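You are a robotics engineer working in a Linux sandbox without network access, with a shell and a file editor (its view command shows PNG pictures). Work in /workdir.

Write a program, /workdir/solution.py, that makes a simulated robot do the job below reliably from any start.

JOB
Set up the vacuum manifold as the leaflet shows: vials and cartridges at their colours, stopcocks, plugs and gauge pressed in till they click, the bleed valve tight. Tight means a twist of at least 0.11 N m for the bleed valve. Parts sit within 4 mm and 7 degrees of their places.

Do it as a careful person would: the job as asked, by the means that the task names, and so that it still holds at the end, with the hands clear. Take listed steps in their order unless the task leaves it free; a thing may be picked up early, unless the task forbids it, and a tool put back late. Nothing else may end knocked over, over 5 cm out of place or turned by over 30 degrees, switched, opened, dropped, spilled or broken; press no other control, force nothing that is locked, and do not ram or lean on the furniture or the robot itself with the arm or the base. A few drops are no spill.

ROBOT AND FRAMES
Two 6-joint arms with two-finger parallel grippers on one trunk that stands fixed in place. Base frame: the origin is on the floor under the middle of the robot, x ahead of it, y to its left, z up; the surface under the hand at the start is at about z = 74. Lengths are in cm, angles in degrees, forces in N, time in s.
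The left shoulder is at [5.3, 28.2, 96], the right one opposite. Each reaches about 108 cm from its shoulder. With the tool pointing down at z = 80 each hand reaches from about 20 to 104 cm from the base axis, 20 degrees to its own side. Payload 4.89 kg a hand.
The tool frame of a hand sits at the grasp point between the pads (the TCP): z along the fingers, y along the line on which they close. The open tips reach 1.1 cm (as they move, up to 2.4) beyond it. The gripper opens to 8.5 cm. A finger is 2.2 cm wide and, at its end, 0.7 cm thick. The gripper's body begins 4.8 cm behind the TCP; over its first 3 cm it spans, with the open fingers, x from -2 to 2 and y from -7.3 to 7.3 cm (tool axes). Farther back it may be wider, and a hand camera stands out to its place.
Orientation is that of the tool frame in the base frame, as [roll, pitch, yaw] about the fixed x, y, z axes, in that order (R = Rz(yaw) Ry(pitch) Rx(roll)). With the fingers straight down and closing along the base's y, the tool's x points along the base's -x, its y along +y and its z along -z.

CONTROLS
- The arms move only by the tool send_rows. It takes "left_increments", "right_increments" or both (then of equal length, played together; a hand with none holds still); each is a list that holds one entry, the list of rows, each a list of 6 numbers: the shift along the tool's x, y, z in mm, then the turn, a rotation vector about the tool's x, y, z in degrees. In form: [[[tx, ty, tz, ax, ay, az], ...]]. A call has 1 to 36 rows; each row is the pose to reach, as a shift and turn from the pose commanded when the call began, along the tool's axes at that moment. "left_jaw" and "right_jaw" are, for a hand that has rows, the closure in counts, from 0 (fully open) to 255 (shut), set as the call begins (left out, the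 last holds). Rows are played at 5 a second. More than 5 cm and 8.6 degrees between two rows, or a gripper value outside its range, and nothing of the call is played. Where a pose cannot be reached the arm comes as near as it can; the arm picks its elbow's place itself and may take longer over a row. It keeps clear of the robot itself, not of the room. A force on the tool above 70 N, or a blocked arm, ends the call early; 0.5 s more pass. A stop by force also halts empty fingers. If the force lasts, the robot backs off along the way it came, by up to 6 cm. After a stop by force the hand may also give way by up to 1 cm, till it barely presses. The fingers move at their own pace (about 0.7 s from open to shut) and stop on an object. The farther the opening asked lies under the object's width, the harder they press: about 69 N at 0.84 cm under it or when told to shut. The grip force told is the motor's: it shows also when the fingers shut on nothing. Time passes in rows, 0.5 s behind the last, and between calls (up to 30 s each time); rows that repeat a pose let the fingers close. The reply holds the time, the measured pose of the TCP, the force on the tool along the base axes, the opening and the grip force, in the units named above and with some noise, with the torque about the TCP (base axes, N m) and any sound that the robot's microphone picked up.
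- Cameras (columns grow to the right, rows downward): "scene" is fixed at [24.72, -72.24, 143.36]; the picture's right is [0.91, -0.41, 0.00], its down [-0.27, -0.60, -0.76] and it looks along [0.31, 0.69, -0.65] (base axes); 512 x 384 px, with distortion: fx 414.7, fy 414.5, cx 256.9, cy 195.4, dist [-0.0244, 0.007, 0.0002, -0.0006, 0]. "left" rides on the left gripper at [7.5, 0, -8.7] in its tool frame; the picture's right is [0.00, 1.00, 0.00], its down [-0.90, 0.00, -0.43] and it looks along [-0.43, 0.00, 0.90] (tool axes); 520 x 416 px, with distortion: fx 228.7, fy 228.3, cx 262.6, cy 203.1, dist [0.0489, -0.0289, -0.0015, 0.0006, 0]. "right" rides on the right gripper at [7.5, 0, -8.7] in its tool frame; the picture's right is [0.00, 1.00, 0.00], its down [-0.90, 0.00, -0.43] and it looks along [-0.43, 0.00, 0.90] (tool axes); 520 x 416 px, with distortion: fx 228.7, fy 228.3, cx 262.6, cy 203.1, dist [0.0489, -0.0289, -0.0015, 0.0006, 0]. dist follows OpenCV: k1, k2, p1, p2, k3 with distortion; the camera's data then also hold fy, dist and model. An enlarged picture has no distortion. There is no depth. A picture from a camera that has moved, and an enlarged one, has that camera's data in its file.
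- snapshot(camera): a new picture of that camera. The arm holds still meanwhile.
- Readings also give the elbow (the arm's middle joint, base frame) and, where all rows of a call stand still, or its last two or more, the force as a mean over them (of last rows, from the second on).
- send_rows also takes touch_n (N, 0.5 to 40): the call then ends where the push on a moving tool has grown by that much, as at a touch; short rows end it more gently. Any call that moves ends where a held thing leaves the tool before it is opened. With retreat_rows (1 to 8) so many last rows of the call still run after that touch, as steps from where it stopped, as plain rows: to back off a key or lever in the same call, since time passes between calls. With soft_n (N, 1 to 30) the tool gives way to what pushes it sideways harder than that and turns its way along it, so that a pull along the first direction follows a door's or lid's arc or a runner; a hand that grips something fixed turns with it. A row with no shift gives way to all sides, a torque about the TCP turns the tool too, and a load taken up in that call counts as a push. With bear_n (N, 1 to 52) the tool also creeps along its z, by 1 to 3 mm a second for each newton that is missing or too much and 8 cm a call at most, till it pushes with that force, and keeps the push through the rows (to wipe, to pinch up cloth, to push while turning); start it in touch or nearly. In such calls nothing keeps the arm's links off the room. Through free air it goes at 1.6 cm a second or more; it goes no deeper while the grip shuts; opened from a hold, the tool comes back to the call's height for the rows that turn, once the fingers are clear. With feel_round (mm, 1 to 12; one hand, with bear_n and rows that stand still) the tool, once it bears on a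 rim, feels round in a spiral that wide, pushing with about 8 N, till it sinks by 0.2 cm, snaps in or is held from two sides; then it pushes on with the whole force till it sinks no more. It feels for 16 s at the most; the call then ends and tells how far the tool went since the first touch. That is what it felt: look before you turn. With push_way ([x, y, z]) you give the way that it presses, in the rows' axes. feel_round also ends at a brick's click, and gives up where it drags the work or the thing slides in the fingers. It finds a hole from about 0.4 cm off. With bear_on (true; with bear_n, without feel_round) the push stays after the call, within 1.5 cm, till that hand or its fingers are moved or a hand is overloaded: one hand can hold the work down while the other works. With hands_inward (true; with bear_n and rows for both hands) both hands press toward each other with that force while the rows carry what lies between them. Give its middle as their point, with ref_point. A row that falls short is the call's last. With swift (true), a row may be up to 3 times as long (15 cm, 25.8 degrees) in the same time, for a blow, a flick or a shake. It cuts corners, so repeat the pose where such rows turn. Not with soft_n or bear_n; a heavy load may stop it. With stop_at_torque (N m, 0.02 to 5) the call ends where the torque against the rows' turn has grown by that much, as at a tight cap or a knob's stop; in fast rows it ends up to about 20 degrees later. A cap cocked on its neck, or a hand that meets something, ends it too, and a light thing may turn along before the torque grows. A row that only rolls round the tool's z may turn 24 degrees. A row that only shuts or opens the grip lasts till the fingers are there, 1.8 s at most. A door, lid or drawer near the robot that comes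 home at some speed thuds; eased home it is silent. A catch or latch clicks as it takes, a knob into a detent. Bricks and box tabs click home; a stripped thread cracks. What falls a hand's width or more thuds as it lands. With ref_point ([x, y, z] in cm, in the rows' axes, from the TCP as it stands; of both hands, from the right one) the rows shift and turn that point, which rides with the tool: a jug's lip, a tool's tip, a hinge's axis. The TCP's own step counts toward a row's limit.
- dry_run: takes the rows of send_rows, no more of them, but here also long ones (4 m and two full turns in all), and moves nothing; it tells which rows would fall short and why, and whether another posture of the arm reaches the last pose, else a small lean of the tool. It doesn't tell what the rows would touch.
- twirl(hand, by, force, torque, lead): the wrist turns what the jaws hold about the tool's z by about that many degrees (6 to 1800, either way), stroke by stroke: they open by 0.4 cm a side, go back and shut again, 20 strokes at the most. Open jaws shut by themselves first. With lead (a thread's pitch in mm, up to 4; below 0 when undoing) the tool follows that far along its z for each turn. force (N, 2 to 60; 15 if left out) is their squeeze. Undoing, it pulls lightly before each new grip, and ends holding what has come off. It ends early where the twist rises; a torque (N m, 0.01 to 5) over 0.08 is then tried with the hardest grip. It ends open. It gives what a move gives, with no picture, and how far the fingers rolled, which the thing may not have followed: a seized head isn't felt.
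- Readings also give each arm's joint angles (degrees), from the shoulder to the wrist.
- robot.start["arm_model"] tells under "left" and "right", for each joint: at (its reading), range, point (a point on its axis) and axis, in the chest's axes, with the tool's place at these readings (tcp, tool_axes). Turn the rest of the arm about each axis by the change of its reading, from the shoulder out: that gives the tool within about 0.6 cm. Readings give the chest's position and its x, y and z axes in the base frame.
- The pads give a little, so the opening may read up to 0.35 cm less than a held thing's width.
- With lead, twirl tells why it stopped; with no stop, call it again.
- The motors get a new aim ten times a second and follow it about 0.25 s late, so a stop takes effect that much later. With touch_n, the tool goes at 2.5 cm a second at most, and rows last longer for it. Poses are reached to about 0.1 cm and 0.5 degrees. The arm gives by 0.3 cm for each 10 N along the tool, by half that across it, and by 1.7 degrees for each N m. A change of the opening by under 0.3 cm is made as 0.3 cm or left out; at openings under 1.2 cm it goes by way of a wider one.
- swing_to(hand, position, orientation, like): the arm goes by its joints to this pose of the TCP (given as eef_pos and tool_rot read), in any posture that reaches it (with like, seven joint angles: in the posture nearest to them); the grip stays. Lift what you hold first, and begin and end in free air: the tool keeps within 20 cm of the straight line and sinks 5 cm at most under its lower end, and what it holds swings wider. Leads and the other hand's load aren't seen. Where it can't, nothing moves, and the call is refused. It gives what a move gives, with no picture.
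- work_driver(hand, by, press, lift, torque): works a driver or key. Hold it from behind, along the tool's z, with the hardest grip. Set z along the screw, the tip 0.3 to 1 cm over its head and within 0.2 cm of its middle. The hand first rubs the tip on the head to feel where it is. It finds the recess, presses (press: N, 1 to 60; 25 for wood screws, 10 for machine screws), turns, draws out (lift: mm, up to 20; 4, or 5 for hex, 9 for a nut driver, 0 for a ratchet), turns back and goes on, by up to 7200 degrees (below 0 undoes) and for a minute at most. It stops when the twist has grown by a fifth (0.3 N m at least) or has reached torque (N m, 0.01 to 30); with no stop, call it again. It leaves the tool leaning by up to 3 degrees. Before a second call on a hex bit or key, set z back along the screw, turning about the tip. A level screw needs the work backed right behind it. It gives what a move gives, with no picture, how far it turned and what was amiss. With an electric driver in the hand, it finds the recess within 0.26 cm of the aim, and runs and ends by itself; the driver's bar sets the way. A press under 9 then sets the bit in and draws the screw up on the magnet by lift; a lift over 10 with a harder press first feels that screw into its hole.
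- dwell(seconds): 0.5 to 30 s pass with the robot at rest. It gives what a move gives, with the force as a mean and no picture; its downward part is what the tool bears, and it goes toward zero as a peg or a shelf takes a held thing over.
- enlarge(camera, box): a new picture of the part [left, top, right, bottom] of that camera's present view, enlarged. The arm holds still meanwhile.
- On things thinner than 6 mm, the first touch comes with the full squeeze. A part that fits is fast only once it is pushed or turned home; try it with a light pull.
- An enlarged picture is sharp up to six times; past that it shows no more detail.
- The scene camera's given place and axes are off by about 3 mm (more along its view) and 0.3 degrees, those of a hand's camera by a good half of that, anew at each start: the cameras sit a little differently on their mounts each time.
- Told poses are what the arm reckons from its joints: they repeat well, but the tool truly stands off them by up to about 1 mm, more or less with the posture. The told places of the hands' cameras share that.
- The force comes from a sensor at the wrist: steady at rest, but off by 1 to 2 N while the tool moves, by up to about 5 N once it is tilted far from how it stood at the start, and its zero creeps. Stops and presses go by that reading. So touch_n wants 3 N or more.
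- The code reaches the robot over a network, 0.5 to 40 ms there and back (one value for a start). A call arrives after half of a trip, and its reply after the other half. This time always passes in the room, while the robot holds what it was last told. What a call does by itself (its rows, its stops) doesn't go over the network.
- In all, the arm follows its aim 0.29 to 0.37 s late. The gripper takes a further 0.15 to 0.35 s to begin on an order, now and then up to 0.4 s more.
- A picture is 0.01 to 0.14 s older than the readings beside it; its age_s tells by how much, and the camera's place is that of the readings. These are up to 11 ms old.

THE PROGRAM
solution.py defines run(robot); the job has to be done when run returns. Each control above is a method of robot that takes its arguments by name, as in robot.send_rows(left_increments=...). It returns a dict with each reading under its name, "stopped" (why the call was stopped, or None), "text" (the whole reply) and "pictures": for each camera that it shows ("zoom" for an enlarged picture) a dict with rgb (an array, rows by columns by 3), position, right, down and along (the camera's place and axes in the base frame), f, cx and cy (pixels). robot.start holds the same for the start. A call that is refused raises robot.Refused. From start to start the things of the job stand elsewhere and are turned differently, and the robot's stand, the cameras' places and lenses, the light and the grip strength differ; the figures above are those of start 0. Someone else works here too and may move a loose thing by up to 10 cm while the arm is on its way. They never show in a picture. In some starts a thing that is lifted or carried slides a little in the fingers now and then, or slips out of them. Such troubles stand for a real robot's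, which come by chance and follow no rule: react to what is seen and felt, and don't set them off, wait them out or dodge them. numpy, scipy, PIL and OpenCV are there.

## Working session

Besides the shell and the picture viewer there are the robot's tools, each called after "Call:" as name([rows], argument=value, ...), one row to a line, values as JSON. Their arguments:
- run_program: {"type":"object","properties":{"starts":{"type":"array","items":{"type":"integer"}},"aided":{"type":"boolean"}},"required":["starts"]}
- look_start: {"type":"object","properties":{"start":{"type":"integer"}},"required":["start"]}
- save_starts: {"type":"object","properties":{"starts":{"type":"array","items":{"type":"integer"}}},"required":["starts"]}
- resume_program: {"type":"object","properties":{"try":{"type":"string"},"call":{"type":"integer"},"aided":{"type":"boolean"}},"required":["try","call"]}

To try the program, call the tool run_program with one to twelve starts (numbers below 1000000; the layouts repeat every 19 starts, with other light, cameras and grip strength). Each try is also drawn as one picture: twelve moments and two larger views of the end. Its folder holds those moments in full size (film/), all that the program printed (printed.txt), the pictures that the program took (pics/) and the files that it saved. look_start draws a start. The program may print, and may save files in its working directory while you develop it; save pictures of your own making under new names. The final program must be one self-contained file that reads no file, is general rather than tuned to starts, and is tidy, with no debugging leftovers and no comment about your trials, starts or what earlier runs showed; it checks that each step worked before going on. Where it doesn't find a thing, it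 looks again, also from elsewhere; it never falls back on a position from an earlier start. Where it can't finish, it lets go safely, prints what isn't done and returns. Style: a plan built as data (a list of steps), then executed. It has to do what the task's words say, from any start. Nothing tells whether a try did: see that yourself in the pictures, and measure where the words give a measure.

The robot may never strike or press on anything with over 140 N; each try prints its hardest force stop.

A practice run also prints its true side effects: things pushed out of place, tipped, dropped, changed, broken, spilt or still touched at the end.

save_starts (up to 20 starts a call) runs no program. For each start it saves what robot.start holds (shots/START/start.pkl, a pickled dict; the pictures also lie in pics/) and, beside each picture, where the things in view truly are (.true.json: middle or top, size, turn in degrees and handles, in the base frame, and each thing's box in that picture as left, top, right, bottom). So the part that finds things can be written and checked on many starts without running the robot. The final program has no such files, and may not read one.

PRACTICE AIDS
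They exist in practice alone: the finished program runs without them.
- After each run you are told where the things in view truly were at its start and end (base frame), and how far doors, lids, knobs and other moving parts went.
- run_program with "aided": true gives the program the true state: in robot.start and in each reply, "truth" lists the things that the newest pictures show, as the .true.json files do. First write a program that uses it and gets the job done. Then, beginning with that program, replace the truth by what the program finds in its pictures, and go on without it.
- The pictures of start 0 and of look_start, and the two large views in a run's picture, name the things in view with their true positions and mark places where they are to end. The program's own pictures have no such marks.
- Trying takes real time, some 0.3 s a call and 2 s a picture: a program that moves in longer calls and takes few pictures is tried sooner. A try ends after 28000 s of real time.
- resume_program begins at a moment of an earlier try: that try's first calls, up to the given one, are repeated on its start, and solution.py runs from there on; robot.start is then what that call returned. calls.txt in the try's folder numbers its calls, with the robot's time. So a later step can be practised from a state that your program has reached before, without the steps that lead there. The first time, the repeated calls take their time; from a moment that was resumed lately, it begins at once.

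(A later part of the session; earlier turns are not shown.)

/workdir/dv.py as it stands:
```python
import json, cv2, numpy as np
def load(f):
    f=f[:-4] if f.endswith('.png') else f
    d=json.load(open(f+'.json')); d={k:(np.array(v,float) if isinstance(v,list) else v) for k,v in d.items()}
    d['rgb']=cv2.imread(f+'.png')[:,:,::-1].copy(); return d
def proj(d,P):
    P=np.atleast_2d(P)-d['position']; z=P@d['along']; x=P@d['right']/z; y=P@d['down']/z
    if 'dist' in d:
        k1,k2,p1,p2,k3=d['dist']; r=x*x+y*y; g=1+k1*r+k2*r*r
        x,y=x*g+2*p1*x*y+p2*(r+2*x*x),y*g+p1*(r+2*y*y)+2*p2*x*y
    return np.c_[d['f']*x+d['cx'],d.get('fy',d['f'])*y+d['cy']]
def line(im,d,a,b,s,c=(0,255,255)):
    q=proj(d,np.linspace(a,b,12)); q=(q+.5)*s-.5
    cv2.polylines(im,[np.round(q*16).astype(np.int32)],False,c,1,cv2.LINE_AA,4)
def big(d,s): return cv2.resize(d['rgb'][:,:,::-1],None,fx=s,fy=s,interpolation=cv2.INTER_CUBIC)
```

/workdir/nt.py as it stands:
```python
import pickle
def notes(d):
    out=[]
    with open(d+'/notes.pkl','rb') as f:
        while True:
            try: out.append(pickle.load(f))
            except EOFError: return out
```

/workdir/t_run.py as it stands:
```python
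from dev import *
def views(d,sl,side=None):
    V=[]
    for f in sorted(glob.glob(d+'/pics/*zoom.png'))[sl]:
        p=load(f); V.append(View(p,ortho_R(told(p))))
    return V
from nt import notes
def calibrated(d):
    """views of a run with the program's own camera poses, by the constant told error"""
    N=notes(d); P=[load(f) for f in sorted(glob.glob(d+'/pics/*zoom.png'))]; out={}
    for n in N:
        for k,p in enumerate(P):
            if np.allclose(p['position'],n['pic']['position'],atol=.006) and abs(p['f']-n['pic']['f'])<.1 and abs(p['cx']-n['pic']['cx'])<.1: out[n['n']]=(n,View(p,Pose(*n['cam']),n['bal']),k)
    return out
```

```bash
cd /workdir; cat src/f_*.py src/g_*.py
```

```text
# ------------------------------------------------------- choosing a grasp

ANY_TURN = range(0, 360, 15)
SLANTS = (0, *(sign * slant for slant in (30, 42, 54, 66, 78, 90, 110, 130, 150) for sign in (1, -1)), 180)

# width: where the pads grip; widest: what they must pass; depths: of a grip along the axis, from the top;
# levels: of a slanted grip, from the tip; squeeze: how far under the width the jaws are sent.
Hold = namedtuple("Hold", "width widest depths levels squeeze")
HOLDS = {
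    "valve": Hold(2.58, 2.58, (1.15,), (2.4,), OPEN),
    "gauge": Hold(4.18, 4.18, (1.7, 1.2), (3.4,), OPEN),
    "carrier": Hold(1.36, 1.36, (2.0,), (7.0, 6.2), OPEN),
    "lid": Hold(1.7, 1.7, (2.1,), (3.0,), OPEN),
    "vial": Hold(1.74, 1.78, (1.4, 1.0), (6.3,), 0.4),
    "plug": Hold(1.38, 1.38, (1.2,), (2.4, 2.7), OPEN),
    "stopcock": Hold(1.3, 1.3, (1.4, 0.55), (3.4, 3.9), OPEN),
    "cartridge": Hold(1.56, 2.02, (1.6,), (5.4, 4.4), 0.4),
}
Grasp = namedtuple("Grasp", "pose width widest opening squeeze cost")
# entry: how far above the goal the part meets the base that takes it; final: whether it is to stay there.
Goal = namedtuple("Goal", "pose entry base final cost", defaults=(0.0, None, False, 0.0))
Pick = namedtuple("Pick", "arm part grasp exit goal release cost")


def grasps(part, slants):
    """Ways to hold a part, as poses of the tool in the part's frame; a slant is the angle of the fingers to its axis."""
    hold, top = HOLDS[part.kind], part.shape.high[2]
    up = part.pose.R.T @ Z
    standing = abs(up[2]) > 0.97
    first = -heading(part.pose.R[:, 0]) * np.sign(up[2]) if standing else heading(up)
    rolls = first + np.array(ANY_TURN if abs(up[2]) > 0.7 else (0, 180))
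    levels = hold.levels if up[2] > -0.9 else [level - lift for level in hold.levels[:1] for lift in (0.4, 0.85)]
    for slant, roll in itertools.product(slants, rolls):
        R = turn(Z, roll) @ turn(Y, slant) @ DOWN
        tilt = angle(R[:, 2], -up)
        if tilt > 58:
            continue
        width, centre = hold.width if slant else hold.widest, np.zeros(3)
        if part.kind == "stopcock" and slant:
            lever = max(1.23 * abs(R[0, 1]) + 0.26 * abs(R[1, 1]), width / 2)
            width, centre = lever + width / 2, R[:, 1] * np.sign(R[0, 1]) * (lever - width / 2) / 2
        tip = tip_at(width)
        if slant == 0:
            anchors = [(top - depth, Z * tip, 0.1 * k) for k, depth in enumerate(hold.depths)]
        elif slant == 180:
            anchors = [(level + 0.7, Z * tip, 0) for level in hold.levels[:1]]
        else:
            outward = R.T @ turn(Z, roll) @ X * np.sign(slant)
            corner = Z * tip - X * 1.1 * np.clip(3 * outward[0], -1, 1)
            bites = [hold.width / 2 * share - 0.11 for share in ((1.2,) if standing else (1, 0.75))]
            anchors = [(level, corner + outward * min(bite, 1.2), 0.15 * k + 0.3 * j)
                       for k, level in enumerate(levels) for j, bite in enumerate(bites)]
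        for level, anchor, cost in anchors:
            pose, widest = Pose(R, centre + Z * level - R @ anchor), max(width, hold.widest)
            cost += 0.004 * max(tilt, min(abs(slant), 180 - abs(slant))) + 0.2 * (slant < 0)
            if hand_shape(round(width, 1)).distance(pose.local(part.shape.hull)).min() > -0.1:
                yield from (Grasp(pose, width, widest, widest + spare, hold.squeeze, cost + 0.25 * (spare < 1)) for spare in (1.3, 0.7))


def pinches(part):
    """Ways to pinch a lying part across any of its widths, well enough to move it into the clear."""
    points = part.pose(part.shape.skin(0.12))
    level = part.middle[2] - part.bottom
    for yaw, tilt, lean in itertools.product(ANY_TURN, (0, 25, -25), (0, 15, -15)):
        R = turn(Z, heading(part.axis) + yaw) @ turn(Y, tilt) @ turn(X, lean) @ DOWN
        local = (points - part.middle) @ R
        for aside, lift in itertools.product(np.arange(-3, 3.1, 0.5), (0.12, 0.5)):
            sink = (level - lift + aside * R[2, 0] - 1.1 * abs(R[2, 0])) / -R[2, 2] - 1.5 * abs(R[2, 1])
            between = local[(np.abs(local[:, 0] - aside) < 1.1) & (local[:, 2] < sink)]
            if len(between) < 20:
                continue
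            low, high = between[:, 1].min(), between[:, 1].max()
            a, b = between[between[:, 1] < low + 0.03], between[between[:, 1] > high - 0.03]
            skew = np.linalg.norm(np.maximum(0, np.maximum(a.min(0) - b.max(0), b.min(0) - a.max(0))[::2])) / (high - low)
            edge = min(min(1.1 - np.abs(side[:, 0] - aside).min(), sink - side[:, 2].min()) for side in (a, b))
            width, beside = high - low, np.ptp(local[np.abs(local[:, 0] - aside) < 1.35, 1])
            if skew < 0.4 and edge > 0.14 and beside < width + 0.2 < OPEN - 0.3:
                pose = Pose(R, part.middle + R @ (aside, (low + high) / 2, sink - tip_at(width)))
                for spare in (1.1, 0.5):
                    yield Grasp(part.pose.inverse() @ pose, width, width, min(width + spare, OPEN), HOLDS[part.kind].squeeze,
                                0.5 + 2 * skew + 1.5 * max(0.5 - edge, 0) + 0.005 * (abs(tilt) + 2 * abs(lean)) + 0.4 * (spare < 1))


def backed(pose, distance):
    return pose.moved(-pose.R[:, 2] * distance)


def over_table(pose, gap):
    """Whether the fingertips clear the table, and the rest of the hand keeps well off it."""
    points = hand_shape(round(gap, 1)).hull
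    return (points @ pose.R[2] - 0.56 * (points[:, 2] < -2)).min() + pose.p[2] > TABLE + 0.04


def ease(arm, pose, gap, things, least=0.1):
    """The cost of the hand going to a pose along its fingers: high where it is tight, None where it can't."""
    if not over_table(pose, gap):
        return None
    room = 0.7
    for distance in (0, 1, 2.5, 4.5):
        room = min(room, arm.room(backed(pose, distance), things, gap, far=0.7))
        if room < least:
            return None
    joints = arm.reach(pose, things)
    if joints is None or any(arm.reach(backed(pose, 5).moved(lift * Z), things) is None for lift in (0, 4)):
        return None
    return 2 * (0.7 - room) + 0.002 * abs(joints[-1])


def way_out(arm, part, grasp, things):
    """The shifts by which a held part comes free, or None."""
    pose, hull = part.pose @ grasp.pose, part.pose(part.shape.hull)
    snug = clearance(hull, things, 0.15) - 0.06
    along = part.axis * [1, 1, 0]
    across = np.cross(Z, along)
    ways = [[]] + [[part.axis * 3.5]] * int(0.7 < part.axis[2] < 0.999) + [[0.15 * Z + shift * length] for length in (1.2, 2.5, 4) for shift in (along, across, -across, -along)]
    for way in ways:
        corners = [np.zeros(3), *way, (way[-1] if way else 0) + Z * 4]
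        shifts = np.vstack([np.linspace(a, b, 7)[1:] for a, b in zip(corners, corners[1:])])
        if all(clearance(hull + s, things, 0.2) > snug and arm.room(pose.moved(s), things, grasp.width, far=0.2) > 0.08 for s in shifts):
            return corners[1:]
    return None


def feasible(arm, part, candidates, things, spread=9.0):
    """Those of the grasps that the arm can make where the part is, with their whole cost, the best first."""
    options, least = [], 9.0
    for grasp in sorted(candidates, key=lambda grasp: grasp.cost):
        if grasp.cost > least + spread:
            break
        pose = part.pose @ grasp.pose
        cost = ease(arm, pose, grasp.opening, things)
        if cost is not None:
            tried = sum(distance < 0.4 and degrees < 10 for distance, degrees in map(pose.apart, arm.tried))
            options.append(grasp._replace(cost=grasp.cost + cost + 0.6 * tried))
            least = min(least, options[-1].cost)
    return sorted(options, key=lambda grasp: grasp.cost)


def best_goal(arm, grasp, goals, things, known):
    """The cost, the goal and the opening to let go with, for the goal that suits a grasp best; or None."""
    best = None
    ends = [(goal, goal.pose @ grasp.pose) for goal in goals]
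    ends = sorted((end for end in ends if over_table(end[1], grasp.width)), key=lambda end: end[0].cost - 0.01 * np.vdot(DOWN, end[1].R))
    for (goal, pose), spare in itertools.product(ends, (0.5, 0)):
        release = grasp.widest + 0.45 + spare
        cost = goal.cost + 0.2 * (not spare) + 0.005 * max(np.degrees(np.arccos(min(-pose.R[2, 2], 1))) - 45, 0)
        if best and cost + 0.12 > best[0]:
            continue
        key = (*np.round(pose.p * 8), *np.round(pose.R.ravel() * 8), round(release, 1))
        if key not in known:
            neighbours = [thing for thing in things if thing.shape.reach < 5]
            free = arm.room(pose.moved(-0.25 * Z), neighbours, grasp.width, far=0.2) > 0.1
            known[key] = ease(arm, pose, release, things) if free else None
        if known[key] is not None and (not best or cost + known[key] < best[0]):
            best = cost + known[key], goal, release
    return best


def plan_pick(arm, part, options, goals, things):
    """The best way to take a part with one of the grasps and to put it at one of the goals; or None."""
    best, known = None, {}
    for grasp in options:
        if best and grasp.cost >= best.cost - 0.12:
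            break
        end = best_goal(arm, grasp, goals, things, known)
        if end and (not best or grasp.cost + end[0] < best.cost):
            way = way_out(arm, part, grasp, things)
            best = Pick(arm, part, grasp, way, end[1], end[2], grasp.cost + end[0]) if way else best
    return best


# --------------------------------------------------------- choosing a move

EASY = 1.6


def seat_goals(bench, step):
    """The place of a step, with each turn that the part may have there; the one that it should have comes first."""
    base = bench.named(step.base)[0]
    return sorted((Goal(base.pose @ Pose(turn(Z, yaw), step.seat), step.entry, base, True, cost)
                   for yaw, cost in step.turns.items()), key=lambda goal: goal.cost)


def rack_goals(bench, part):
    """The free holes of the part's own rack."""
    goals = []
    for rack in bench.named(rack_of(part.name)):
        for hole in rack.shape.holes:
            foot = rack.pose([*hole.at, rack_floor(part.name)])
            if not any(overlap(part.at(Pose(p=foot)), other) for other in bench.loose):
                goals += [Goal(Pose(turn(Z, yaw), foot), hole.z - rack_floor(part.name), rack, cost=1.0) for yaw in ANY_TURN]
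    return goals


def places_on(bench, arm, step):
    """A grid of places on the arm's side of the table, within the area where things stood."""
    places = np.array([[x, y * arm.sign, TABLE] for x in range(42, 84, step) for y in range(-6, 52, step)], float)
    return places[[cv2.pointPolygonTest(bench.area, tuple(place[:2]), True) > 2 for place in places]]


def clear_spots(bench, arm, part):
    """Places on the table with room around them, the roomiest and nearest first."""
    things, places = bench.things(part), places_on(bench, arm, 3) + Z * 1.5
    room = np.min([thing.distance(places) for thing in things], axis=0)
    worth = np.minimum(room, 9) - 0.04 * np.linalg.norm(places - part.middle, axis=1)
    spots = []
    for k in np.argsort(-worth):
        if room[k] > part.shape.reach + 1 and all(np.linalg.norm(places[k] - spot) > 8 for spot in spots):
            spots.append(places[k])
    return spots[:3]


def table_goals(part, spot, yaw, tilt):
    """The part at a spot, tilted with its head toward yaw: as it is rolled now, and rolled otherwise."""
    level = part.axis * [1, 1, 0] if abs(part.axis[2]) < 0.999 else X
    R = turn(Z, yaw - heading(level)) @ swing(part.axis, turn(np.cross(Z, level), tilt) @ Z) @ part.pose.R
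    goals = []
    for roll in ANY_TURN:
        pose = Pose(R @ turn(Z, roll), spot - R @ (Z * part.shape.middle))
        goals.append(Goal(pose.moved(Z * (TABLE - part.at(pose).bottom)), cost=0.004 * abs(wrap(roll))))
    return goals


def roomy_goals(bench, arm, part, tilts):
    """Places where there is room on the table for a large part that is tilted so far about its length."""
    things, goals = bench.things(part), []
    for place, yaw, tilt in itertools.product(places_on(bench, arm, 4), range(0, 360, 30), tilts):
        R = turn(Z, yaw) @ turn(Y, tilt)
        pose = Pose(R, place - R @ part.shape.middle)
        pose = pose.moved(Z * (TABLE - part.at(pose).bottom))
        if clearance(pose(part.shape.hull), things, 1.5) > 1.2:
            goals.append(Goal(pose, cost=0.01 * np.linalg.norm(place - part.middle)))
    return goals


def straight_move(bench, arm, part, step, things):
    """A way to bring the part to its place with one grasp, or None."""
    return plan_pick(arm, part, feasible(arm, part, grasps(part, step.slants), things), seat_goals(bench, step), things)


def move_to_rack(bench, arm, part, things):
    return plan_pick(arm, part, feasible(arm, part, grasps(part, SLANTS), things), rack_goals(bench, part), things)


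def move_aside(bench, arm, part, suits=lambda laid, things: True):
    """A way to put the part down in the clear, in a pose that suits what is to come; or None."""
    things = bench.things(part)
    options = feasible(arm, part, grasps(part, SLANTS), things)
    if abs(part.axis[2]) < 0.7:
        options = sorted(options + feasible(arm, part, pinches(part), things, 0.0), key=lambda grasp: grasp.cost)
    if any(way_out(arm, part, grasp, things) for grasp in options):
        tilts = (90, 107, 180) if part.axis[2] < -0.9 else (90,)
        for spot, tilt, yaw in itertools.product(clear_spots(bench, arm, part), tilts, (135, 180, 90, -135, 45, -90, 0, -45)):
            goals = table_goals(part, spot, yaw * arm.sign, tilt)
            if (pick := plan_pick(arm, part, options, goals, things)) and suits(part.at(pick.goal.pose), things):
                return pick
    return None


def move_upright(bench, arm, part):
    """A way to stand a large part that has tipped over on its foot, or else to lay it where that can be done; or None."""
    things, standing_goals = bench.things(part), roomy_goals(bench, arm, part, (0,))

    def move(thing, goals):
        return plan_pick(arm, thing, feasible(arm, thing, grasps(thing, SLANTS), things), goals, things)

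    if pick := move(part, standing_goals):
        return pick
    goals = roomy_goals(bench, arm, part, (105, -105))
    for yaw in (135, 180, 90, -135, -90, 45):
        pick = move(part, [goal for goal in goals if abs(wrap(heading(goal.pose.R[:, 2]) - yaw * arm.sign)) < 23])
        if pick and move(part.at(pick.goal.pose), standing_goals):
            return pick
    return None


def detour(bench, arm, part, step):
    """A way to stand the part in its rack, or to lay it down elsewhere, so that it can be grasped better; or None."""
    def seated(laid, things):
        onward = straight_move(bench, arm, laid, step, things)
        return onward and onward.cost < EASY

    def racked(laid, things):
        return move_to_rack(bench, arm, laid, things)

    if part.name in LARGE:
        return part.axis[2] < 0.9 and move_upright(bench, arm, part)
    return (step.slants != (0,) and move_aside(bench, arm, part, seated)
            or racked(part, bench.things(part)) or move_aside(bench, arm, part, racked))


def plan_move(bench, step, parts):
    """The next move toward a step: straight to its place, or by a detour, or of a part that is in the way."""
    for rank in (0, 1):
        pairs = [(bench.arms_for(part.middle)[rank], part) for part in parts]
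        picks = []
        for arm, part in sorted(pairs, key=lambda pair: -pair[1].axis[2]):
            if all(pick.cost > 0.6 for pick in picks) and (pick := straight_move(bench, arm, part, step, bench.things(part))):
                picks.append(pick)
        best = min(picks, key=lambda pick: pick.cost, default=None)
        if best and best.cost < EASY + 0.4 * bench.detours:
            return best
        for arm, part in pairs:
            if pick := detour(bench, arm, part, step):
                picks.append(pick._replace(cost=pick.cost + 0.6 + 0.4 * bench.detours))
                if pick.cost < EASY:
                    break
        if picks:
            return min(picks, key=lambda pick: pick.cost)
    for part in parts:
        for other in sorted(bench.loose, key=lambda thing: thing.distance(part.middle[None])[0])[:3]:
            if other.name not in LARGE and np.linalg.norm(other.middle - part.middle) < 8:
                for arm in bench.arms_for(other.middle):
                    if pick := move_aside(bench, arm, other):
                        return pick
    raise Trouble(f"there is no way to take the {step.part}")
```

```bash
cd /workdir; cat src/h_*.py
```

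```text
# ------------------------------------------------------------------ skills

TIGHT, FIRM = 0.11, 52
PROBES = [np.zeros(3)] + [turn(Z, yaw) @ X * radius for radius, step in ((0.24, 60), (0.45, 40)) for yaw in range(0, 360, step)]


def proud(arm, pose):
    """How far the held part stands above this pose."""
    return arm.part.pose.p[2] - pose.p[2]


def check_hold(arm):
    """Measures how the held part sits in the fingers, where it may have slid or tipped."""
    held = arm.part
    view = arm.look_at(held.middle, min(held.shape.reach * 1.2, 9))
    view.blocks.pop()
    across = arm.pose.R[:, 1]
    frame = np.c_[unit(np.cross(across, held.axis)), across, held.axis]
    pivot = Z * held.pose.local(arm.pose(1.6 * Z))[2]

    def fitted(thing, loose):
        slack = (0.07 * loose, 0.05, 0.25 * loose, 0.4, 2.5 * loose, 4 * loose)
        return fit(thing, [view], (), slack, (0.3, 0.2, 0.12, 0.08, 0.05, 0.04), frame, pivot)

    found = fitted(held, 1)
    if found.match < 0.6:
        shifts = grid((0.6, 0.1), (0, 1), (1.4, 0.1)) @ frame.T
        tipped = [held.at(held.pose.turned(turn(across, tip), held.pose(pivot))) for tip in range(-24, 25, 4)]
        scores = np.array([slide(thing, [view], shifts, gap=0.08) for thing in tipped])
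        tip, shift = np.unravel_index(scores.argmax(), scores.shape)
        slid = fitted(held.at(tipped[tip].pose.moved(shifts[shift])), 2)
        note("slid?", arm, view, found, slid)
        if slid.match > max(found.match + 0.2, 0.65) and slid.match * slid.seen > 1.3 * found.match * found.seen:
            found = slid
    note("hold", arm, view, held, found)
    if found.match > 0.4:
        arm.held = found.at(arm.pose.inverse() @ found.pose)


def last_look(bench, arm, part):
    """Makes sure that a part is still there, and corrects its place across the line of sight."""
    view = arm.look_at(part.middle, min(part.shape.reach + 1.5, 9))
    near, far = (fit(part, [view], bench.things(part), (0.3, 0.3, 0.05, 0.5, 0.5, 1.5), (*first, 0.15, 0.1, 0.06),
                     swing(Z, view.eye - part.middle)) for first in ((0.2,), (0.5, 0.3)))
    again = far if far.match > near.match + 0.15 else near
    note("last", arm, view, part, again)
    if again.match > 0.35:
        part.pose = again.pose
    elif again.seen > 0.5 * view.outline(part)[4].sum():
        raise Trouble(f"the {part.name} is no longer where it was")


def feel_table(arm, grasp):
    """Brings the open fingertips down on the table, and lifts them so that they just clear it when they are shut."""
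    start = arm.pose
    arm.follow([start.moved(-0.5 * Z)], pace=0.08, touch_n=4)
    longer = (tip_at(grasp.width) - tip_at(grasp.opening)) * -start.R[2, 2]
    state(arm, "table %.2f" % (arm.pose.p[2] - start.p[2]))
    arm.send([Pose(start.R, arm.pose.p + Z * (longer + 0.04))] * 2)


def close_on(bench, arm, part, grasp):
    """Grips a part."""
    arm.travel(backed(part.pose @ grasp.pose, 5), bench.things(), gap=grasp.opening)
    arm.tried.append(part.pose @ grasp.pose)
    last_look(bench, arm, part)
    pose = part.pose @ grasp.pose
    arm.move(backed(pose, 3), pace=1.5)
    arm.follow([pose], pace=0.3, touch_n=8)
    if arm.pose.apart(pose)[0] > 0.4:
        raise Trouble(f"the fingers met something on their way to the {part.name}")
    if pose(hand_shape(round(grasp.width, 1)).hull)[:, 2].min() < TABLE + 0.2:
        feel_table(arm, grasp)
    arm.grip(max(grasp.width - grasp.squeeze, 0))
    state(arm, "grip")
    if arm.squeeze < 8 or not -0.55 < arm.gap - grasp.width < 0.5:
        raise Trouble(f"the fingers missed the {part.name}")


def take(bench, pick):
    arm, part = pick.arm, pick.part
    close_on(bench, arm, part, pick.grasp)
    bench.loose.remove(part)
    bench.taken_from = part.pose.moved(pick.exit[-1] * [1, 1, 0])
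    held = arm.pose.inverse() @ part.pose
    arm.held, arm.held_gap = part.at(held.moved(Y * (pick.grasp.pose.inverse().p - held.p))), arm.gap
    arm.move(*[arm.pose.moved(shift) for shift in pick.exit], pace=1.0)


def withdraw(arm, opening):
    arm.grip(opening)
    arm.move(backed(arm.pose, 1.5), backed(arm.pose, 4), pace=1.0)


def let_go(bench, arm, opening, fast=False):
    """Opens the fingers and draws them back; gives the part as it was left."""
    part, arm.held = arm.part, None
    part.fast = fast
    bench.loose.append(part)
    withdraw(arm, opening)
    return part


def hover(bench, arm, goal):
    """Carries the held part over its goal; gives the pose that it is to have, as the camera sees both from there."""
    arm.travel(arm.holding(goal.pose.moved(Z * (goal.entry + 2.2))), bench.things())
    check_hold(arm)
    pose, part = goal.pose, arm.part
    if goal.base and part.name not in LARGE:
        view = arm.look_at(pose(Z * goal.entry), 9)
        base = fit(goal.base, [view], bench.things(goal.base), (0.15, 0.15, 0.06, 0.1, 0.1, 0.4), (0.3, 0.2, 0.12, 0.08, 0.06))
        note("aim", arm, view, goal.base, base)
        if base.match > 0.4:
            pose = base.pose @ goal.base.pose.inverse() @ pose
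        elif base.match < 0.3:
            raise Trouble(f"the {base.name} is no longer where it was")
    if not (goal.final and part.kind in ("stopcock", *LARGE)):
        pose = Pose(swing(part.axis, pose.R[:, 2]) @ part.pose.R, pose.p)
    if goal.final and arm.room(arm.holding(pose), bench.things(), arm.gap) < -0.05:
        raise Trouble(f"the {part.name} has slid too far in the fingers")
    arm.move(arm.holding(pose.moved(Z * (goal.entry + 1.8))), pace=1.0)
    arm.tare, arm.clicked = arm.force, False
    return pose


def touch_down(arm, pose):
    """Goes over a pose of the tool, and down toward it till something bears."""
    depth = arm.pose.p[2] - pose.p[2]
    if arm.pose.apart(pose.moved(Z * depth))[0] > 0.1:
        arm.move(pose.moved(Z * depth), pace=1.0)
    arm.follow([pose], pace=0.15 if depth < 5 else 0.3, touch_n=4)


def press(arm, most, depth):
    """Pushes straight down by this depth at most, giving way to the sides, till something clicks or bears so much."""
    lowest = arm.pose.p[2] - depth
    for _ in range(40):
        if arm.clicked or arm.load[2] > most - 1 or arm.pose.p[2] < lowest or not arm.lean(min(max(arm.load[2], 0) + 9, most + 3)):
            break
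    state(arm, "press %d" % _)


def relax(arm):
    """Takes the push and the side forces off what is under the tool."""
    for _ in range(6):
        if np.linalg.norm(arm.load - Z) < 2:
            break
        arm.lean(1 + 0.15 * max(arm.load[2], 0))
    state(arm, "relax")


def is_caught(arm):
    """Whether something keeps the held part from moving to either side."""
    across = unit(arm.pose.R[:, 1] * [1, 1, 0])
    for way in (across, -across):
        for _ in range(7):
            arm.send([arm.pose.moved(0.12 * way)] * 2)
            if arm.load @ way < -5:
                break
        else:
            return False
        state(arm, "caught %d" % _)
    relax(arm)
    return True


def landings(arm, pose):
    """Lowers the held part till it bears, each time a little beside the last; yields how far it is above the pose."""
    for shift in PROBES:
        touch_down(arm, arm.holding(pose.moved(shift - Z)))
        state(arm, "touch %.2f" % proud(arm, pose))
        yield proud(arm, pose)
        relax(arm)
        arm.move(arm.pose.moved(Z * 0.6), pace=1.0)
    raise Trouble(f"the {arm.held.name} doesn't find its place")


def set_down(bench, arm, goal):
    """Sets the held part down at its goal."""
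    pose = hover(bench, arm, goal)
    for height in landings(arm, pose):
        press(arm, 6, height + 1)
        if not goal.entry or proud(arm, pose) < min(goal.entry * 0.6, 1.5):
            relax(arm)
            return False


def press_in(bench, arm, goal):
    """Presses the held part into its port; tells whether it clicked."""
    pose = hover(bench, arm, goal)
    for height in landings(arm, pose):
        press(arm, 20, goal.entry + 0.7)
        if arm.clicked or proud(arm, pose) < height - 0.12:
            press(arm, FIRM, goal.entry + 0.5 - (height - proud(arm, pose)))
            relax(arm)
            if not (arm.clicked or is_caught(arm)):
                raise Trouble(f"the {arm.held.name} gave way in the fingers")
            return arm.clicked


def tamp(bench, arm, part):
    """Presses on a part that stands in its port with the shut fingertips; tells whether it clicked."""
    top, things = part.pose(Z * part.shape.high[2]), bench.things(part)
    poses = [Pose(turn(Z, yaw) @ DOWN, top + Z * tip_at(0)) for yaw in (0, 45, -45, 90, -90)]
    pose = max(poses, key=lambda pose: arm.room(pose.moved(-Z), things, 0, far=1.0))
    arm.travel(pose.moved(Z * 2), bench.things(), gap=0)
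    arm.tare, arm.clicked = arm.force, False
    touch_down(arm, pose.moved(-Z * 0.8))
    state(arm, "tamp")
    press(arm, FIRM + 4, 2.2)
    relax(arm)
    arm.move(arm.pose.moved(Z * 3), pace=1.5)
    return arm.clicked


def grip_in_place(bench, arm, part, pose):
    """Grips a part from above where it stands, so that it can be turned to this pose; gives the opening to let go with."""
    things = bench.things(part)
    options = [(grasp.cost + end[0], grasp, end[2]) for grasp in feasible(arm, part, grasps(part, (0,)), things)
               if (end := best_goal(arm, grasp, [Goal(pose)], things, {}))]
    if not options:
        raise Trouble(f"there is no way to turn the {part.name}")
    _, grasp, opening = min(options, key=lambda option: option[0])
    close_on(bench, arm, part, grasp)
    return opening


def turn_in_place(bench, arm, part, pose):
    """Turns a part in its port to the heading of this pose."""
    opening = grip_in_place(bench, arm, part, pose)
    way, start = wrap(heading(pose.R[:, 0]) - heading(part.pose.R[:, 0])), arm.pose
    arm.follow([start.turned(turn(Z, way * share), part.pose.p) for share in np.linspace(0, 1, int(abs(way) / 4) + 3)], stop_at_torque=0.4)
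    part.pose = part.pose.turned(turn(Z, heading(arm.pose.R @ start.R.T @ X)), part.pose.p)
    state(arm, "turn %.1f %s" % (way, arm.torque))
    withdraw(arm, opening)


def twist(arm, torque):
    """Turns what is between the fingers a little farther, with the hardest grip; tells whether it bears this torque."""
    if arm.joints[-1] > 120:
        arm.move(arm.pose @ Pose(turn(Z, -45)))
    arm.grip(0)
    reply = arm.send([arm.pose @ Pose(turn(Z, roll)) for roll in range(1, 31)], stop_at_torque=torque)
    state(arm, "twist %s" % arm.torque)
    return bool(reply["stopped"])


def tighten(arm):
    """Turns the valve that is between the fingers in its thread; tells whether it got tight."""
    for _ in range(6):
        reply = arm.read(arm.robot.twirl(hand=arm.side, by=1800, force=25, torque=1.5 * TIGHT, lead=0.8))
        state(arm, "twirl")
        if reply["stopped"] and twist(arm, 1.2 * TIGHT):
            return True
    return False


def screw_in(bench, arm, goal):
    """Sets the held part on its thread and, if it is held from above, screws it in; tells whether it is tight."""
    pose = hover(bench, arm, goal)
    next(landings(arm, pose))
    arm.send([arm.pose] * 5, bear_n=8, feel_round=3, push_way=(-Z @ arm.pose.R).tolist())
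    relax(arm)
    if angle(arm.pose.R[:, 2], -Z) > 8:
        return False
    part, arm.held = arm.held, None
    tight = tighten(arm)
    arm.held = part
    return tight
```

```bash
cd /workdir; cat src/i_*.py dbg.py
```

```text
# ---------------------------------------------------------------- the plan

# seat: the part's place on the base; entry: how deep it goes in; turns: those it may have about its axis, with their cost;
# slants: of the fingers to its axis; skill: puts the held part at its place;
# finish: does what is still to do there, or tells that nothing is.
Step = namedtuple("Step", "label part base seat entry turns slants skill finish")


def build_plan(strip):
    """The leaflet's steps, for the places that the colours have on the strip. A step that comes again is a check."""
    straight, slanted = (0,), [slant for slant in SLANTS if abs(slant) <= 90]
    any_way, lengthwise = dict.fromkeys(ANY_TURN, 0), {0: 0, 180: 0}
    handle_to_strip = {yaw: 0.15 * (yaw != 180) + 0.001 * abs(yaw - 180) for yaw in ANY_TURN}
    colours = sorted(COLOURS, key=strip.get)
    stopcocks = [Step(f"stopcock at {c}", "stopcock", "lid", (0, strip[c], LID_PORT - 2.03), 2.03,
                      handle_to_strip, slanted, press_in, is_home) for c in colours]
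    cartridges = [Step(f"{c} cartridge", f"{c} cartridge", "lid", (0, strip[c], LID_PORT + 1.7), 0.97,
                       any_way, slanted, set_down, rests) for c in colours]
    return [
        Step("bleed valve", "valve", "tank", VALVE_PORT - Z * 0.75, 0.75, any_way, slanted, screw_in, is_tight),
        Step("gauge", "gauge", "tank", GAUGE_PORT - Z * 1.35, 1.4, any_way, slanted, press_in, is_home),
        Step("carrier", "carrier", "tank", Z * PLATE_TOP, TANK_TOP - PLATE_TOP, lengthwise, straight, set_down, rests),
        *[Step(f"{c} vial", f"{c} vial", "carrier", (0, strip[c], 0.68), CARRIER_TOP - 0.68,
               any_way, straight, set_down, rests) for c in colours],
        Step("lid", "lid", "tank", Z * (TANK_TOP - 0.72), 0.72, lengthwise, straight, set_down, rests),
        *[Step(f"{side} plug", "plug", "lid", (0, y, LID_PORT - 1.1), 1.1,
               any_way, slanted, press_in, is_home) for side, y in zip(("right", "left"), END_SLOTS)],
        *stopcocks * 2,
        *cartridges * 2,
    ]


def offsets(part, goal):
    """How far a part is from a goal: aside, above it, tilted, and turned."""
    off = part.pose.p - goal.pose.p
    return np.linalg.norm(off[:2]), off[2], angle(part.axis, Z), abs(wrap(heading(part.pose.R[:, 0]) - heading(goal.pose.R[:, 0])))


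def sits_at(step, part, goal):
    """Whether a part rests at its place, or stands in the port there."""
    aside, above, tilt, turned = offsets(part, goal)
    if step.finish is rests:
        return aside < 0.35 and above < 0.35 and tilt < 6 and (part.name not in LARGE or min(turned, 180 - turned) < 3)
    return part.fast or aside < 0.45 and above < step.entry + 0.1 and tilt < 15


def rests(bench, part, goal):
    return True


def is_tight(bench, part, goal):
    if part.fast and offsets(part, goal)[1] < 0.35:
        return True
    arm = bench.use(part.looked_at_by)
    opening = grip_in_place(bench, arm, part, part.pose)
    part.fast = tighten(arm)
    withdraw(arm, opening)
    confirm(bench, arm, part, goal)
    return False


def is_home(bench, part, goal):
    arm = bench.use(part.looked_at_by)
    if not part.fast:
        part.fast = tamp(bench, arm, part) or offsets(part, goal)[1] < 0.2
    elif part.kind == "stopcock" and offsets(part, goal)[3] > 3.5:
        turn_in_place(bench, arm, part, Pose(goal.pose.R, part.pose.p))
    else:
        return True
    confirm(bench, arm, part, goal)
    return False


def confirm(bench, arm, part, goal):
    """Measures how a part that was let go sits at its goal, and where the lid has got to."""
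    part.looked_at_by = None
    views, others = bench.views_of(arm, part.middle, max(part.shape.reach, 7), 2), bench.things(part)
    seated = Pose(swing(part.axis, Z) @ part.pose.R, goal.pose.p)
    fitted = [fit(part.at(pose), views, others, (0.3, 0.3, 0.3, 2, 2, 10)) for pose in (part.pose, seated)]
    if part.name not in LARGE and (part.kind == "stopcock" or max(thing.match for thing in fitted) < 0.6):
        fitted += standing(part.name, goal.pose.p, 0.4 if part.fast else goal.entry, views, others)
    seen = max(fitted, key=lambda thing: thing.score)
    note("confirm", arm, views[0], part.at(goal.pose), seen)
    if seen.match > 0.45:
        part.pose, part.looked_at_by = seen.pose, arm
    if goal.base.name == "lid":
        bench.refit(arm, [goal.base], views)
    print("     off", seen.pose.p - goal.pose.p, "tilt %.1f yaw %.1f" % offsets(seen, goal)[2:])


def attempt(bench, step):
    """Makes one move toward a step, or tells that the step is done."""
    bench.holes = [(step.part, seat_goals(bench, step)[0].pose.p, step.entry)]
    parts = bench.find(step.part)
    goal = seat_goals(bench, step)[0]
    for part in parts:
        if sits_at(step, part, goal):
            done = step.finish(bench, part, goal)
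            if done:
                bench.settle(part, step.label)
            return done
    pick = plan_move(bench, step, parts)
    arm, goal = bench.use(pick.arm), pick.goal
    if goal.base and goal.base.looked_at_by is not arm:
        before = goal.base.pose
        bench.measure(arm, goal.base, goal.pose.p)
        goal = goal._replace(pose=goal.base.pose @ before.inverse() @ goal.pose)
    describe(pick)
    take(bench, pick)
    fast = (step.skill if goal.final else set_down)(bench, arm, goal)
    part = let_go(bench, arm, pick.release, fast)
    bench.detours = 0 if goal.final else bench.detours + 1
    if goal.final:
        confirm(bench, arm, part, goal)
    return False


def carry_back(bench, arm):
    if arm.held:
        arm.follow([arm.pose.moved(Z * 3)], pace=0.5, touch_n=10)
        hover(bench, arm, Goal(bench.taken_from, 1.5))


def put_down(bench, arm):
    if arm.held:
        touch_down(arm, arm.pose.moved(Z * (TABLE - 1 - arm.part.bottom)))
        let_go(bench, arm, min(arm.gap + 0.8, OPEN))


def back_off(bench, arm):
    if arm.held:
        arm.dropped, arm.held = arm.part, None
    if arm.squeeze > 5 and arm.gap > 0.25:
        arm.grip(min(arm.gap + 0.8, OPEN))
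    if arm.pose.p[2] < TABLE + 26:
        arm.follow([backed(arm.pose, 3), backed(arm.pose, 3).moved(3 * Z)], pace=0.5, touch_n=15)


def recover(bench):
    """Frees the hands after trouble: what is still held is put back where it came from, and all is to be measured anew."""
    for arm, measure in itertools.product(bench.arms.values(), (carry_back, put_down, back_off)):
        try:
            measure(bench, arm)
        except (Trouble, bench.robot.Refused) as trouble:
            print(f"  {trouble}")
        if arm.dropped:
            bench.last_seen[arm.dropped.name], arm.dropped = arm.dropped.middle, None
    for thing in bench.things():
        thing.looked_at_by = None


def persist(bench, action, *arguments):
    """Repeats an action till it tells that it is done, and recovers from trouble; tells whether it got done."""
    troubles = 0
    for _ in range(16):
        try:
            if action(bench, *arguments):
                return True
        except (Trouble, bench.robot.Refused) as trouble:
            print(f"  {trouble}")
            recover(bench)
            troubles += 1
            if troubles == 6:
                break
    return False


def clear_away(bench):
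    for arm in bench.arms.values():
        bench.park(arm)
    return True


def run(robot):
    bench = Bench(robot)
    if not persist(bench, Bench.survey):
        print("Not done: the manifold isn't found, so nothing is set up.")
        return
    plan = build_plan(bench.strip)
    for step in plan:
        print("Check:" if step.label in bench.placed else "Step:", step.label)
        bench.doubt(step.label)
        if not persist(bench, attempt, step):
            break
    persist(bench, clear_away)
    left = [label for label in dict.fromkeys(step.label for step in plan) if label not in bench.placed]
    print("Not done: " + ", ".join(left) if left else "The manifold is set up.")


# ---- dev only
np.set_printoptions(precision=2,suppress=True,linewidth=200)
import pickle,os,re,time
_print=print
def print(*a,**k):
    k.pop('flush',None)
    with open('log.txt','a') as f: _print(*a,file=f,**k)
    if isinstance(a[0],str) and a[0].startswith(('Not done','The manifold')): _print(*a,'recoveries',_nr[0],flush=True)
BENCH=[]; _bi=Bench.__init__
def _init(self,robot): BENCH.append(self); _bi(self,robot)
Bench.__init__=_init
_n=[0]; VERB=[True]; TRUTH=[]
def _crop(view,things,size=360):
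    s=size/view.size[0]; im=cv2.resize(view.raw[:,:,::-1],None,fx=s,fy=s,interpolation=cv2.INTER_AREA); im=(255*(im/255.)**.8).astype(np.uint8)
    for t,c in zip(things,((0,255,255),(255,0,255))):
        for a in view.outline(t)[1]: cv2.circle(im,tuple(np.round(((a+.5)*s-.5)*16).astype(int)),12,c,-1,cv2.LINE_AA,4)
    return im
def note(tag,arm,view,a,b):
    _n[0]+=1; d=arm.pose.R.T@(b.pose.p-a.pose.p); r=arm.pose.R.T@Rotation.from_matrix(b.pose.R@a.pose.R.T).as_rotvec(degrees=True)
    tr=[t for t in TRUTH if np.linalg.norm(b.middle-t['centre'])<1.5 and b.kind in t['name']]
    print(f' [{_n[0]}] {tag} {b.name} m{b.match:.2f} tip shift',d,'turn',r.round(1),('err %s tilt %.0f/%s'%(b.middle-tr[0]['centre'],angle(b.axis,Z),tr[0]['tilt'])+(' yaw %.0f/%.0f'%(heading(b.pose.R[:,0]),wrap(tr[0].get('yaw')-90)) if b.kind=='stopcock' else '')) if tr else '')
    pk=lambda t:(t.name,t.pose.R,t.pose.p)
    with open('notes.pkl','ab') as f: pickle.dump(dict(n=_n[0],tag=tag,pic={k:view.picture[k] for k in('f','cx','cy','position')},cam=(view.camera.R,view.camera.p),bal=view.balance,tool=(arm.pose.R,arm.pose.p),gap=arm.gap,a=pk(a),b=pk(b),truth=list(TRUTH),things=[pk(t) for t in BENCH[0].things()]),f)
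    im=_crop(view,[a,b]); cv2.putText(im,f'{_n[0]} {tag}',(4,16),0,.55,(0,255,0),1); cv2.imwrite(f'n{_n[0]:03d}.png',im)
_STD=tuple(f'{s}_{k}' for s in('left','right') for k in('eef_pos','tool_rot','ft_force','wrist_torque','finger_gap','grasp_force','joint angles','elbow','mean force'))+('clock','chest','left joints','right joints')
_read=Arm.read
def read(self,reply):
    _read(self,reply)
    extra=[l.replace("the force on the tool changed by as much as was asked; the commanded pose now lies on the row's line, as far along as the tool got",'TOUCH') for l in reply['text'].split('\n') if l.strip() and not l.startswith(_STD+('stops so far',))]
    if extra or VERB[0]==2: print('   t%.0f'%reply['clock'],self.side[0],self.pose.p,'F',self.force.round(1),'gap %.2f/%.0fN'%(self.gap,reply[self.side+'_grasp_force']),'|',' / '.join(extra)[:300])
    return reply
Arm.read=read
def picture(self,box):
    r=self.robot.enlarge(camera=self.side,box=[int(v) for v in box]); TRUTH[:]=r.get('truth') or []
    return r['pictures']['zoom']
Arm.picture=picture
def state(arm,tag=''):
    print('   ',tag,('tip %s'%(arm.pose@arm.held.pose).p) if arm.held else 'tcp %s'%arm.pose.p,'L',arm.load.round(1),'gap %.2f/%.0f'%(arm.gap,arm.squeeze))
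def show(bench):
    for t in bench.things(): print('  ',t.name,t.middle,'tilt %.0f m%.2f'%(angle(t.axis,Z),t.match))

def describe(p):
    t=p.part.pose@p.grasp.pose; g=p.goal.pose@p.grasp.pose
    print('  >',p.arm.side,p.part.name,p.part.middle,'tilt %.0f ->'%angle(p.part.axis,Z),'SEAT' if p.goal.final else 'REST %s'%p.goal.pose.p,'c%.1f slant %.0f handtilt %.0f>%.0f ex%d'%(p.cost,angle(p.grasp.pose.R[:,2],-Z),angle(t.R[:,2],-Z),angle(g.R[:,2],-Z),len(p.exit)),flush=True)

def START():
    m=re.search(r'start(\d+)',os.getcwd()); return int(m.group(1)) if m else -1
_plan=build_plan; SUB={}
def build_plan(strip):
    print(os.getcwd(),strip); show(BENCH[0])
    return [s for s in _plan(strip) if s.part.split()[-1] in SUB.get(START(),(s.part.split()[-1],))]
_rec=recover; _nr=[0]
def recover(bench):
    _nr[0]+=1; print('!! RECOVER',_nr[0],flush=True)
    if _nr[0]>(30 if START() in DROPS else 12): raise SystemExit
    _rec(bench)
_pm=plan_move
def plan_move(*a):
    t=time.process_time(); p=_pm(*a); t=time.process_time()-t
    if t>5: print('   plan %.0fs'%t)
    return p

DROPS={}; _dropped=set(); _rng=np.random.default_rng(START()+1000); _take=take; _travel=Arm.travel; _armed=[None]
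def take(bench,pick):
    _take(bench,pick); key=(pick.part.name,bench.wanted[pick.part.name]); p=DROPS.get(START(),0)
    if isinstance(p,dict): p=p.get(pick.part.kind,p.get('*',0))
    _armed[0]=_rng.uniform(2,18) if key not in _dropped and _rng.random()<p else None
    _dropped.add(key)
def travel(self,goal,things,**o):
    d,_armed[0]=_armed[0],None
    if d is None or not self.held: return _travel(self,goal,things,**o)
    poses=[self.pose]
    for pose in self.route(goal,things):
        a,b=poses[-1].apart(pose); n=max(1,int(np.ceil(max(a/3.5,b/7)))); poses+=[poses[-1].toward(pose,(k+1)/n) for k in range(n)]
    way=np.cumsum([a.apart(b)[0] for a,b in zip(poses,poses[1:])]); k=min(int(np.searchsorted(way,d)),max(len(poses)-5,1)); k=max(k,1)
    self.send(poses[1:k+1]); print('  DROP',self.held.name,self.part.middle)
    self.send(poses[k+1:k+4] or [self.pose]*3,min(self.gap+1.2,OPEN)); self.send([self.pose]*2)
Arm.travel=travel
_persist=persist
def persist(bench,action,*a):
    if START() not in DROPS or not a: return _persist(bench,action,*a)
    if not bench.named(a[0].base): return True
    troubles=0; last=None
    for _ in range(16):
        try:
            if action(bench,*a): return True
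        except (Trouble,bench.robot.Refused) as t:
            print(f'  {t}'); troubles+=1
            if str(t).startswith(('no ','there is no')):
                with open(f'fail{_nr[0]}.pkl','wb') as f: pickle.dump(dict(things=[(x.name,x.pose.R,x.pose.p) for x in bench.things()],loose=[x in bench.loose for x in bench.things()],step=a[0].label,npic=_np[0],mount={s:(r.mount.R,r.mount.p,r.balance) for s,r in bench.arms.items()}),f)
                troubles+=2
            recover(bench)
            if troubles>=6: break
    print('  FAILED',a[0].label); return True
_np=[0]; _pic=Arm.picture
def picture(self,box): _np[0]+=1; return _pic(self,box)
Arm.picture=picture
```

```bash
cd /workdir; ls runs/020_start11 | head -20; grep -n -A14 "DROP valve" runs/020_start11/log.txt | cut -c1-220; grep -i valve runs/020_start11/printed.txt | head; cat t_fall.py; cat t_a25.py; cat t_fuzz.py
```

```text
calls.txt
fail1.pkl
fail2.pkl
film
film.png
log.txt
n001.png
n002.png
n003.png
n004.png
n005.png
n006.png
n007.png
n008.png
n009.png
n010.png
n011.png
n012.png
n013.png
n014.png
31:  DROP valve [ 64.71 -21.81  82.44]
32-  the valve slipped out of the fingers
33-!! RECOVER 1
34-  no valve is found
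35-!! RECOVER 2
36-  no valve is found
37-!! RECOVER 3
38-  FAILED bleed valve
39-Step: gauge
40-  > right gauge [ 71.4  -37.03  76.28] tilt 0 -> SEAT c0.1 slant 0 handtilt 0>0 ex1
41- [2] last gauge m0.68 tip shift [-0.06 -0.04 -0.05] turn [ 0.3 -0.1 -0.4] 
42-    grip tcp [ 71.46 -37.03  79.05] L [0.1 0.4 0.5] gap 4.20/59
43-  DROP gauge [ 71.41 -37.06  82.17]
44-  the gauge slipped out of the fingers
45-!! RECOVER 4
Not done: bleed valve recoveries 11
from t_run import *
import re
def after(d,n,k0,k1):
    """views k0..k1 after note n, with the calibrated mount of that note's side"""
    C=calibrated(d); note,view,k=C[n]; F=sorted(glob.glob(d+'/pics/*zoom.png'))
    fix=ortho_R(told(load(F[k]))).inverse()@view.camera
    V=[]
    for f in F[k+k0:k+k1]:
        cam=ortho_R(told(load(f)))@fix; tool=cam@MOUNT.inverse()
        V.append(View(load(f),cam,note['bal'],[Thing('hand',tool,hand_shape(3.0))]))
    return V,[Thing(a,Pose(r,p)) for a,r,p in note['things']]
if __name__=='__main__':
  ims=[]
  for d,name in (('runs/019_start10','valve'),('runs/019_start15','valve'),('runs/019_start11','carrier'),('runs/019_start16','carrier'),('runs/019_start10','gauge')):
    n=[x['n'] for x in notes(d) if x['tag']=='last' and (x['a'][0]==name or name=='gauge')][0]
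    V,T=after(d,n,1,6); T=[t for t in T if t.name!=name]; t0=time.time()
    P=crossings(V,paint_of(name),MARKS[name][1],T); print(d,name,np.array(P).round(1).tolist()[:6])
    c=sorted(find_fallen(name,V,T),key=lambda t:-t.score)
    print('  %.0fs'%(time.time()-t0),[(t.middle.round(1).tolist(),round(angle(t.axis,Z)),round(t.match,2),round(t.score)) for t in c[:3]],flush=True)
    if c: ims.append(crop(V[0],[c[0]],c[0].middle,c[0].shape.reach+1))
  sheet(ims,5)
from t_why import *
from nt import notes
import pickle
def bench_run(d,k=-1,start=0):
    n=notes(d)[k]; A=[Thing(a,Pose(r,p)) for a,r,p in n['things']]
    b=Bench(R); b.loose=[t for t in A if t.name in PARTS]; b.fixed=[t for t in A if t.name not in PARTS]
    b.area=cv2.convexHull(np.float32([t.pose.p[:2] for t in A])); return b
if __name__=='__main__':
    b=bench_run('runs/017_start25'); part=[t for t in b.loose if t.name=='gauge'][0]
    print(part.pose.p,part.pose(part.shape.hull)[:,2].min())
    arm=b.arms['right']; things=b.things(part)
    G=list(grasps(part,SLANTS)); print(len(G))
    o=feasible(arm,part,G,things); print(len(o),[(round(angle(g.pose.R[:,2],-Z)),round(g.cost,1)) for g in o][::5])
    print(clear_spots(b,arm,part))
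    step=build_plan(dict(zip(COLOURS[::-1],SLOTS)))[1]
    for spot in clear_spots(b,arm,part):
        for yaw in (135,180,90,-135,45,-90,0,-45):
            goals=lying_goals(part,spot,yaw*arm.sign); laid=part.at(goals[0].pose)
            s=straight_move(b,arm,laid,step,things); r=move_to_rack(b,arm,laid,things); p=plan_pick(arm,part,o,goals,things)
            print(spot,yaw,s and round(s.cost,1),r and round(r.cost,1),p and round(p.cost,1),flush=True)
from t_why import *
def desc(p):
    t=p.part.pose@p.grasp.pose; g=p.goal.pose@p.grasp.pose
    return '%s %s(%.0f)%s c%.1f sl%.0f %.0f>%.0f ex%d'%(p.arm.side[0],p.part.kind,angle(p.part.axis,Z),'' if p.goal.final else ' REST(%.0f)'%angle(p.goal.pose.R[:,2],Z),p.cost,angle(p.grasp.pose.R[:,2],-Z),angle(t.R[:,2],-Z),angle(g.R[:,2],-Z),len(p.exit))
def chain(b,step,part):
    out=[]; b.detours=0
    for k in range(6):
        t1=time.process_time()
        try: p=plan_move(b,step,[part])
        except Trouble as e: return out+['!!! %.0fs'%(time.process_time()-t1)]
        out.append(desc(p)+' %.0fs'%(time.process_time()-t1)); p.part.pose=p.goal.pose; b.detours+=1
        if p.goal.final: return out
    return out+['!!!loop']
def case(seed):
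    rng=np.random.default_rng(seed); s=seed%19; b=bench_of(s)
    steps=list({s_.label:s_ for s_ in build_plan(dict(zip(COLOURS[::-1],SLOTS)))}.values())
    k=rng.choice([i for i,x in enumerate(steps) if x.part not in LARGE])
    for step in steps[:k]:
        parts=[t for t in b.loose if t.name==step.part]
        if not parts: return
        parts[0].pose=b.named(step.base)[0].pose@Pose(turn(Z,180*(step.part=='stopcock')),step.seat); b.settle(parts[0],step.label)
    step=steps[k]; parts=[t for t in b.loose if t.name==step.part]
    if not parts: return
    part=parts[0]; seat=seat_goals(b,step)[0].pose.p; home=part.middle
    head=rng.random()<(.35 if part.kind in('valve','gauge') else .08)
    for _ in range(500):
        at=home+(seat-home)*rng.uniform(0,.7)+rng.normal(0,3,3)
        R=turn(Z,rng.uniform(0,360))@turn(Y,180 if head else 90)@turn(Z,rng.choice([-70,70]) if part.kind=='stopcock' else 0)
        pose=Pose(R,at-R@part.shape.middle); pose=pose.moved(Z*(TABLE-pose(part.shape.hull)[:,2].min()))
        H=pose(part.shape.hull)
        if clearance(H,b.things(part),.2)>.03 and not any(t.name=='tank' and abs(t.pose.local(at)[0])<5 and abs(t.pose.local(at)[1])<13 for t in b.fixed): break
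    part.pose=pose; return b,step,part
if __name__=='__main__':
  for seed in map(int,sys.argv[1:]):
    c=case(seed)
    if not c: continue
    b,step,part=c; m=part.middle; room=clearance(part.pose(part.shape.hull),b.things(part),5)
    print(seed,step.label,m,'room %.1f'%room,' | '.join(chain(b,step,part)),flush=True)
```

```bash
cd /workdir; ls runs/020_start11/*.png runs/020_start11/*.txt runs/020_start11/*.json runs/020_start11/*.pkl | grep -v "/n[0-9]"; cat dev.py | head -60; nproc
```

```text
runs/020_start11/calls.txt
runs/020_start11/fail1.pkl
runs/020_start11/fail2.pkl
runs/020_start11/film.png
runs/020_start11/log.txt
runs/020_start11/notes.pkl
runs/020_start11/printed.txt
import glob, json, sys, time, os
_src=''.join(open(f).read() for f in sorted(glob.glob('/workdir/src/[a-z]_*.py')))
exec(compile(_src,'/workdir/v/all.py','exec')); open('/workdir/v/all.py','w').write(_src)
from dv import load
np.set_printoptions(precision=2,suppress=True,linewidth=200)
def told(d): return Pose(np.c_[d['right'],d['down'],d['along']],d['position'])
def ortho_R(P):
    u,_,v=np.linalg.svd(P.R); return Pose(u@v,P.p)
def overlay(view,things,s=2,others=False,gamma=1.0):
    im=cv2.resize(view.raw[:,:,::-1],None,fx=s,fy=s,interpolation=cv2.INTER_CUBIC); im=(255*(im/255.)**gamma).astype(np.uint8)
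    for t in things:
        _,at,n,pa,_=view.outline(t,[o for o in things if o is not t] if others else ())
        for a in at: cv2.circle(im,tuple(np.round(((a+.5)*s-.5)*16).astype(int)),10,(255,0,255),-1,cv2.LINE_AA,4)
    return im
def crop(view,things,centre,half,size=300,gamma=1.0):
    c=view.project(centre); h=half*view.scale(centre); s=size/(2*h)
    M=np.array([[s,0,size/2-s*c[0]],[0,s,size/2-s*c[1]]])
    im=cv2.warpAffine(view.raw[:,:,::-1],M,(size,size),flags=cv2.INTER_CUBIC); im=(255*(im/255.)**gamma).astype(np.uint8)
    for t in things:
        _,at,n,pa,_=view.outline(t,[o for o in things if o is not t])
        for a in at: cv2.circle(im,tuple(np.round((M@np.r_[a,1])*16).astype(int)),12,(255,0,255),-1,cv2.LINE_AA,4)
    return im
def sheet(ims,cols,out='/workdir/v/a.png'):
    h=max(i.shape[0] for i in ims); w=max(i.shape[1] for i in ims); M=np.zeros((-(-len(ims)//cols)*h,cols*w,3),np.uint8)
    for k,i in enumerate(ims): M[(k//cols)*h:(k//cols)*h+i.shape[0],(k%cols)*w:(k%cols)*w+i.shape[1]]=i
    cv2.imwrite(out,M)
def truth(s):
    T={}
    for c in ['scene','right','left']:
        for t in json.load(open(f'/workdir/shots/{s}/pics/000_{c}.true.json'))['things']: T[(t['name'],tuple(t['centre']))]=t
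    return list(T.values())
2ls: cannot access 'runs/020_start11/*.json': No such file or directory
```

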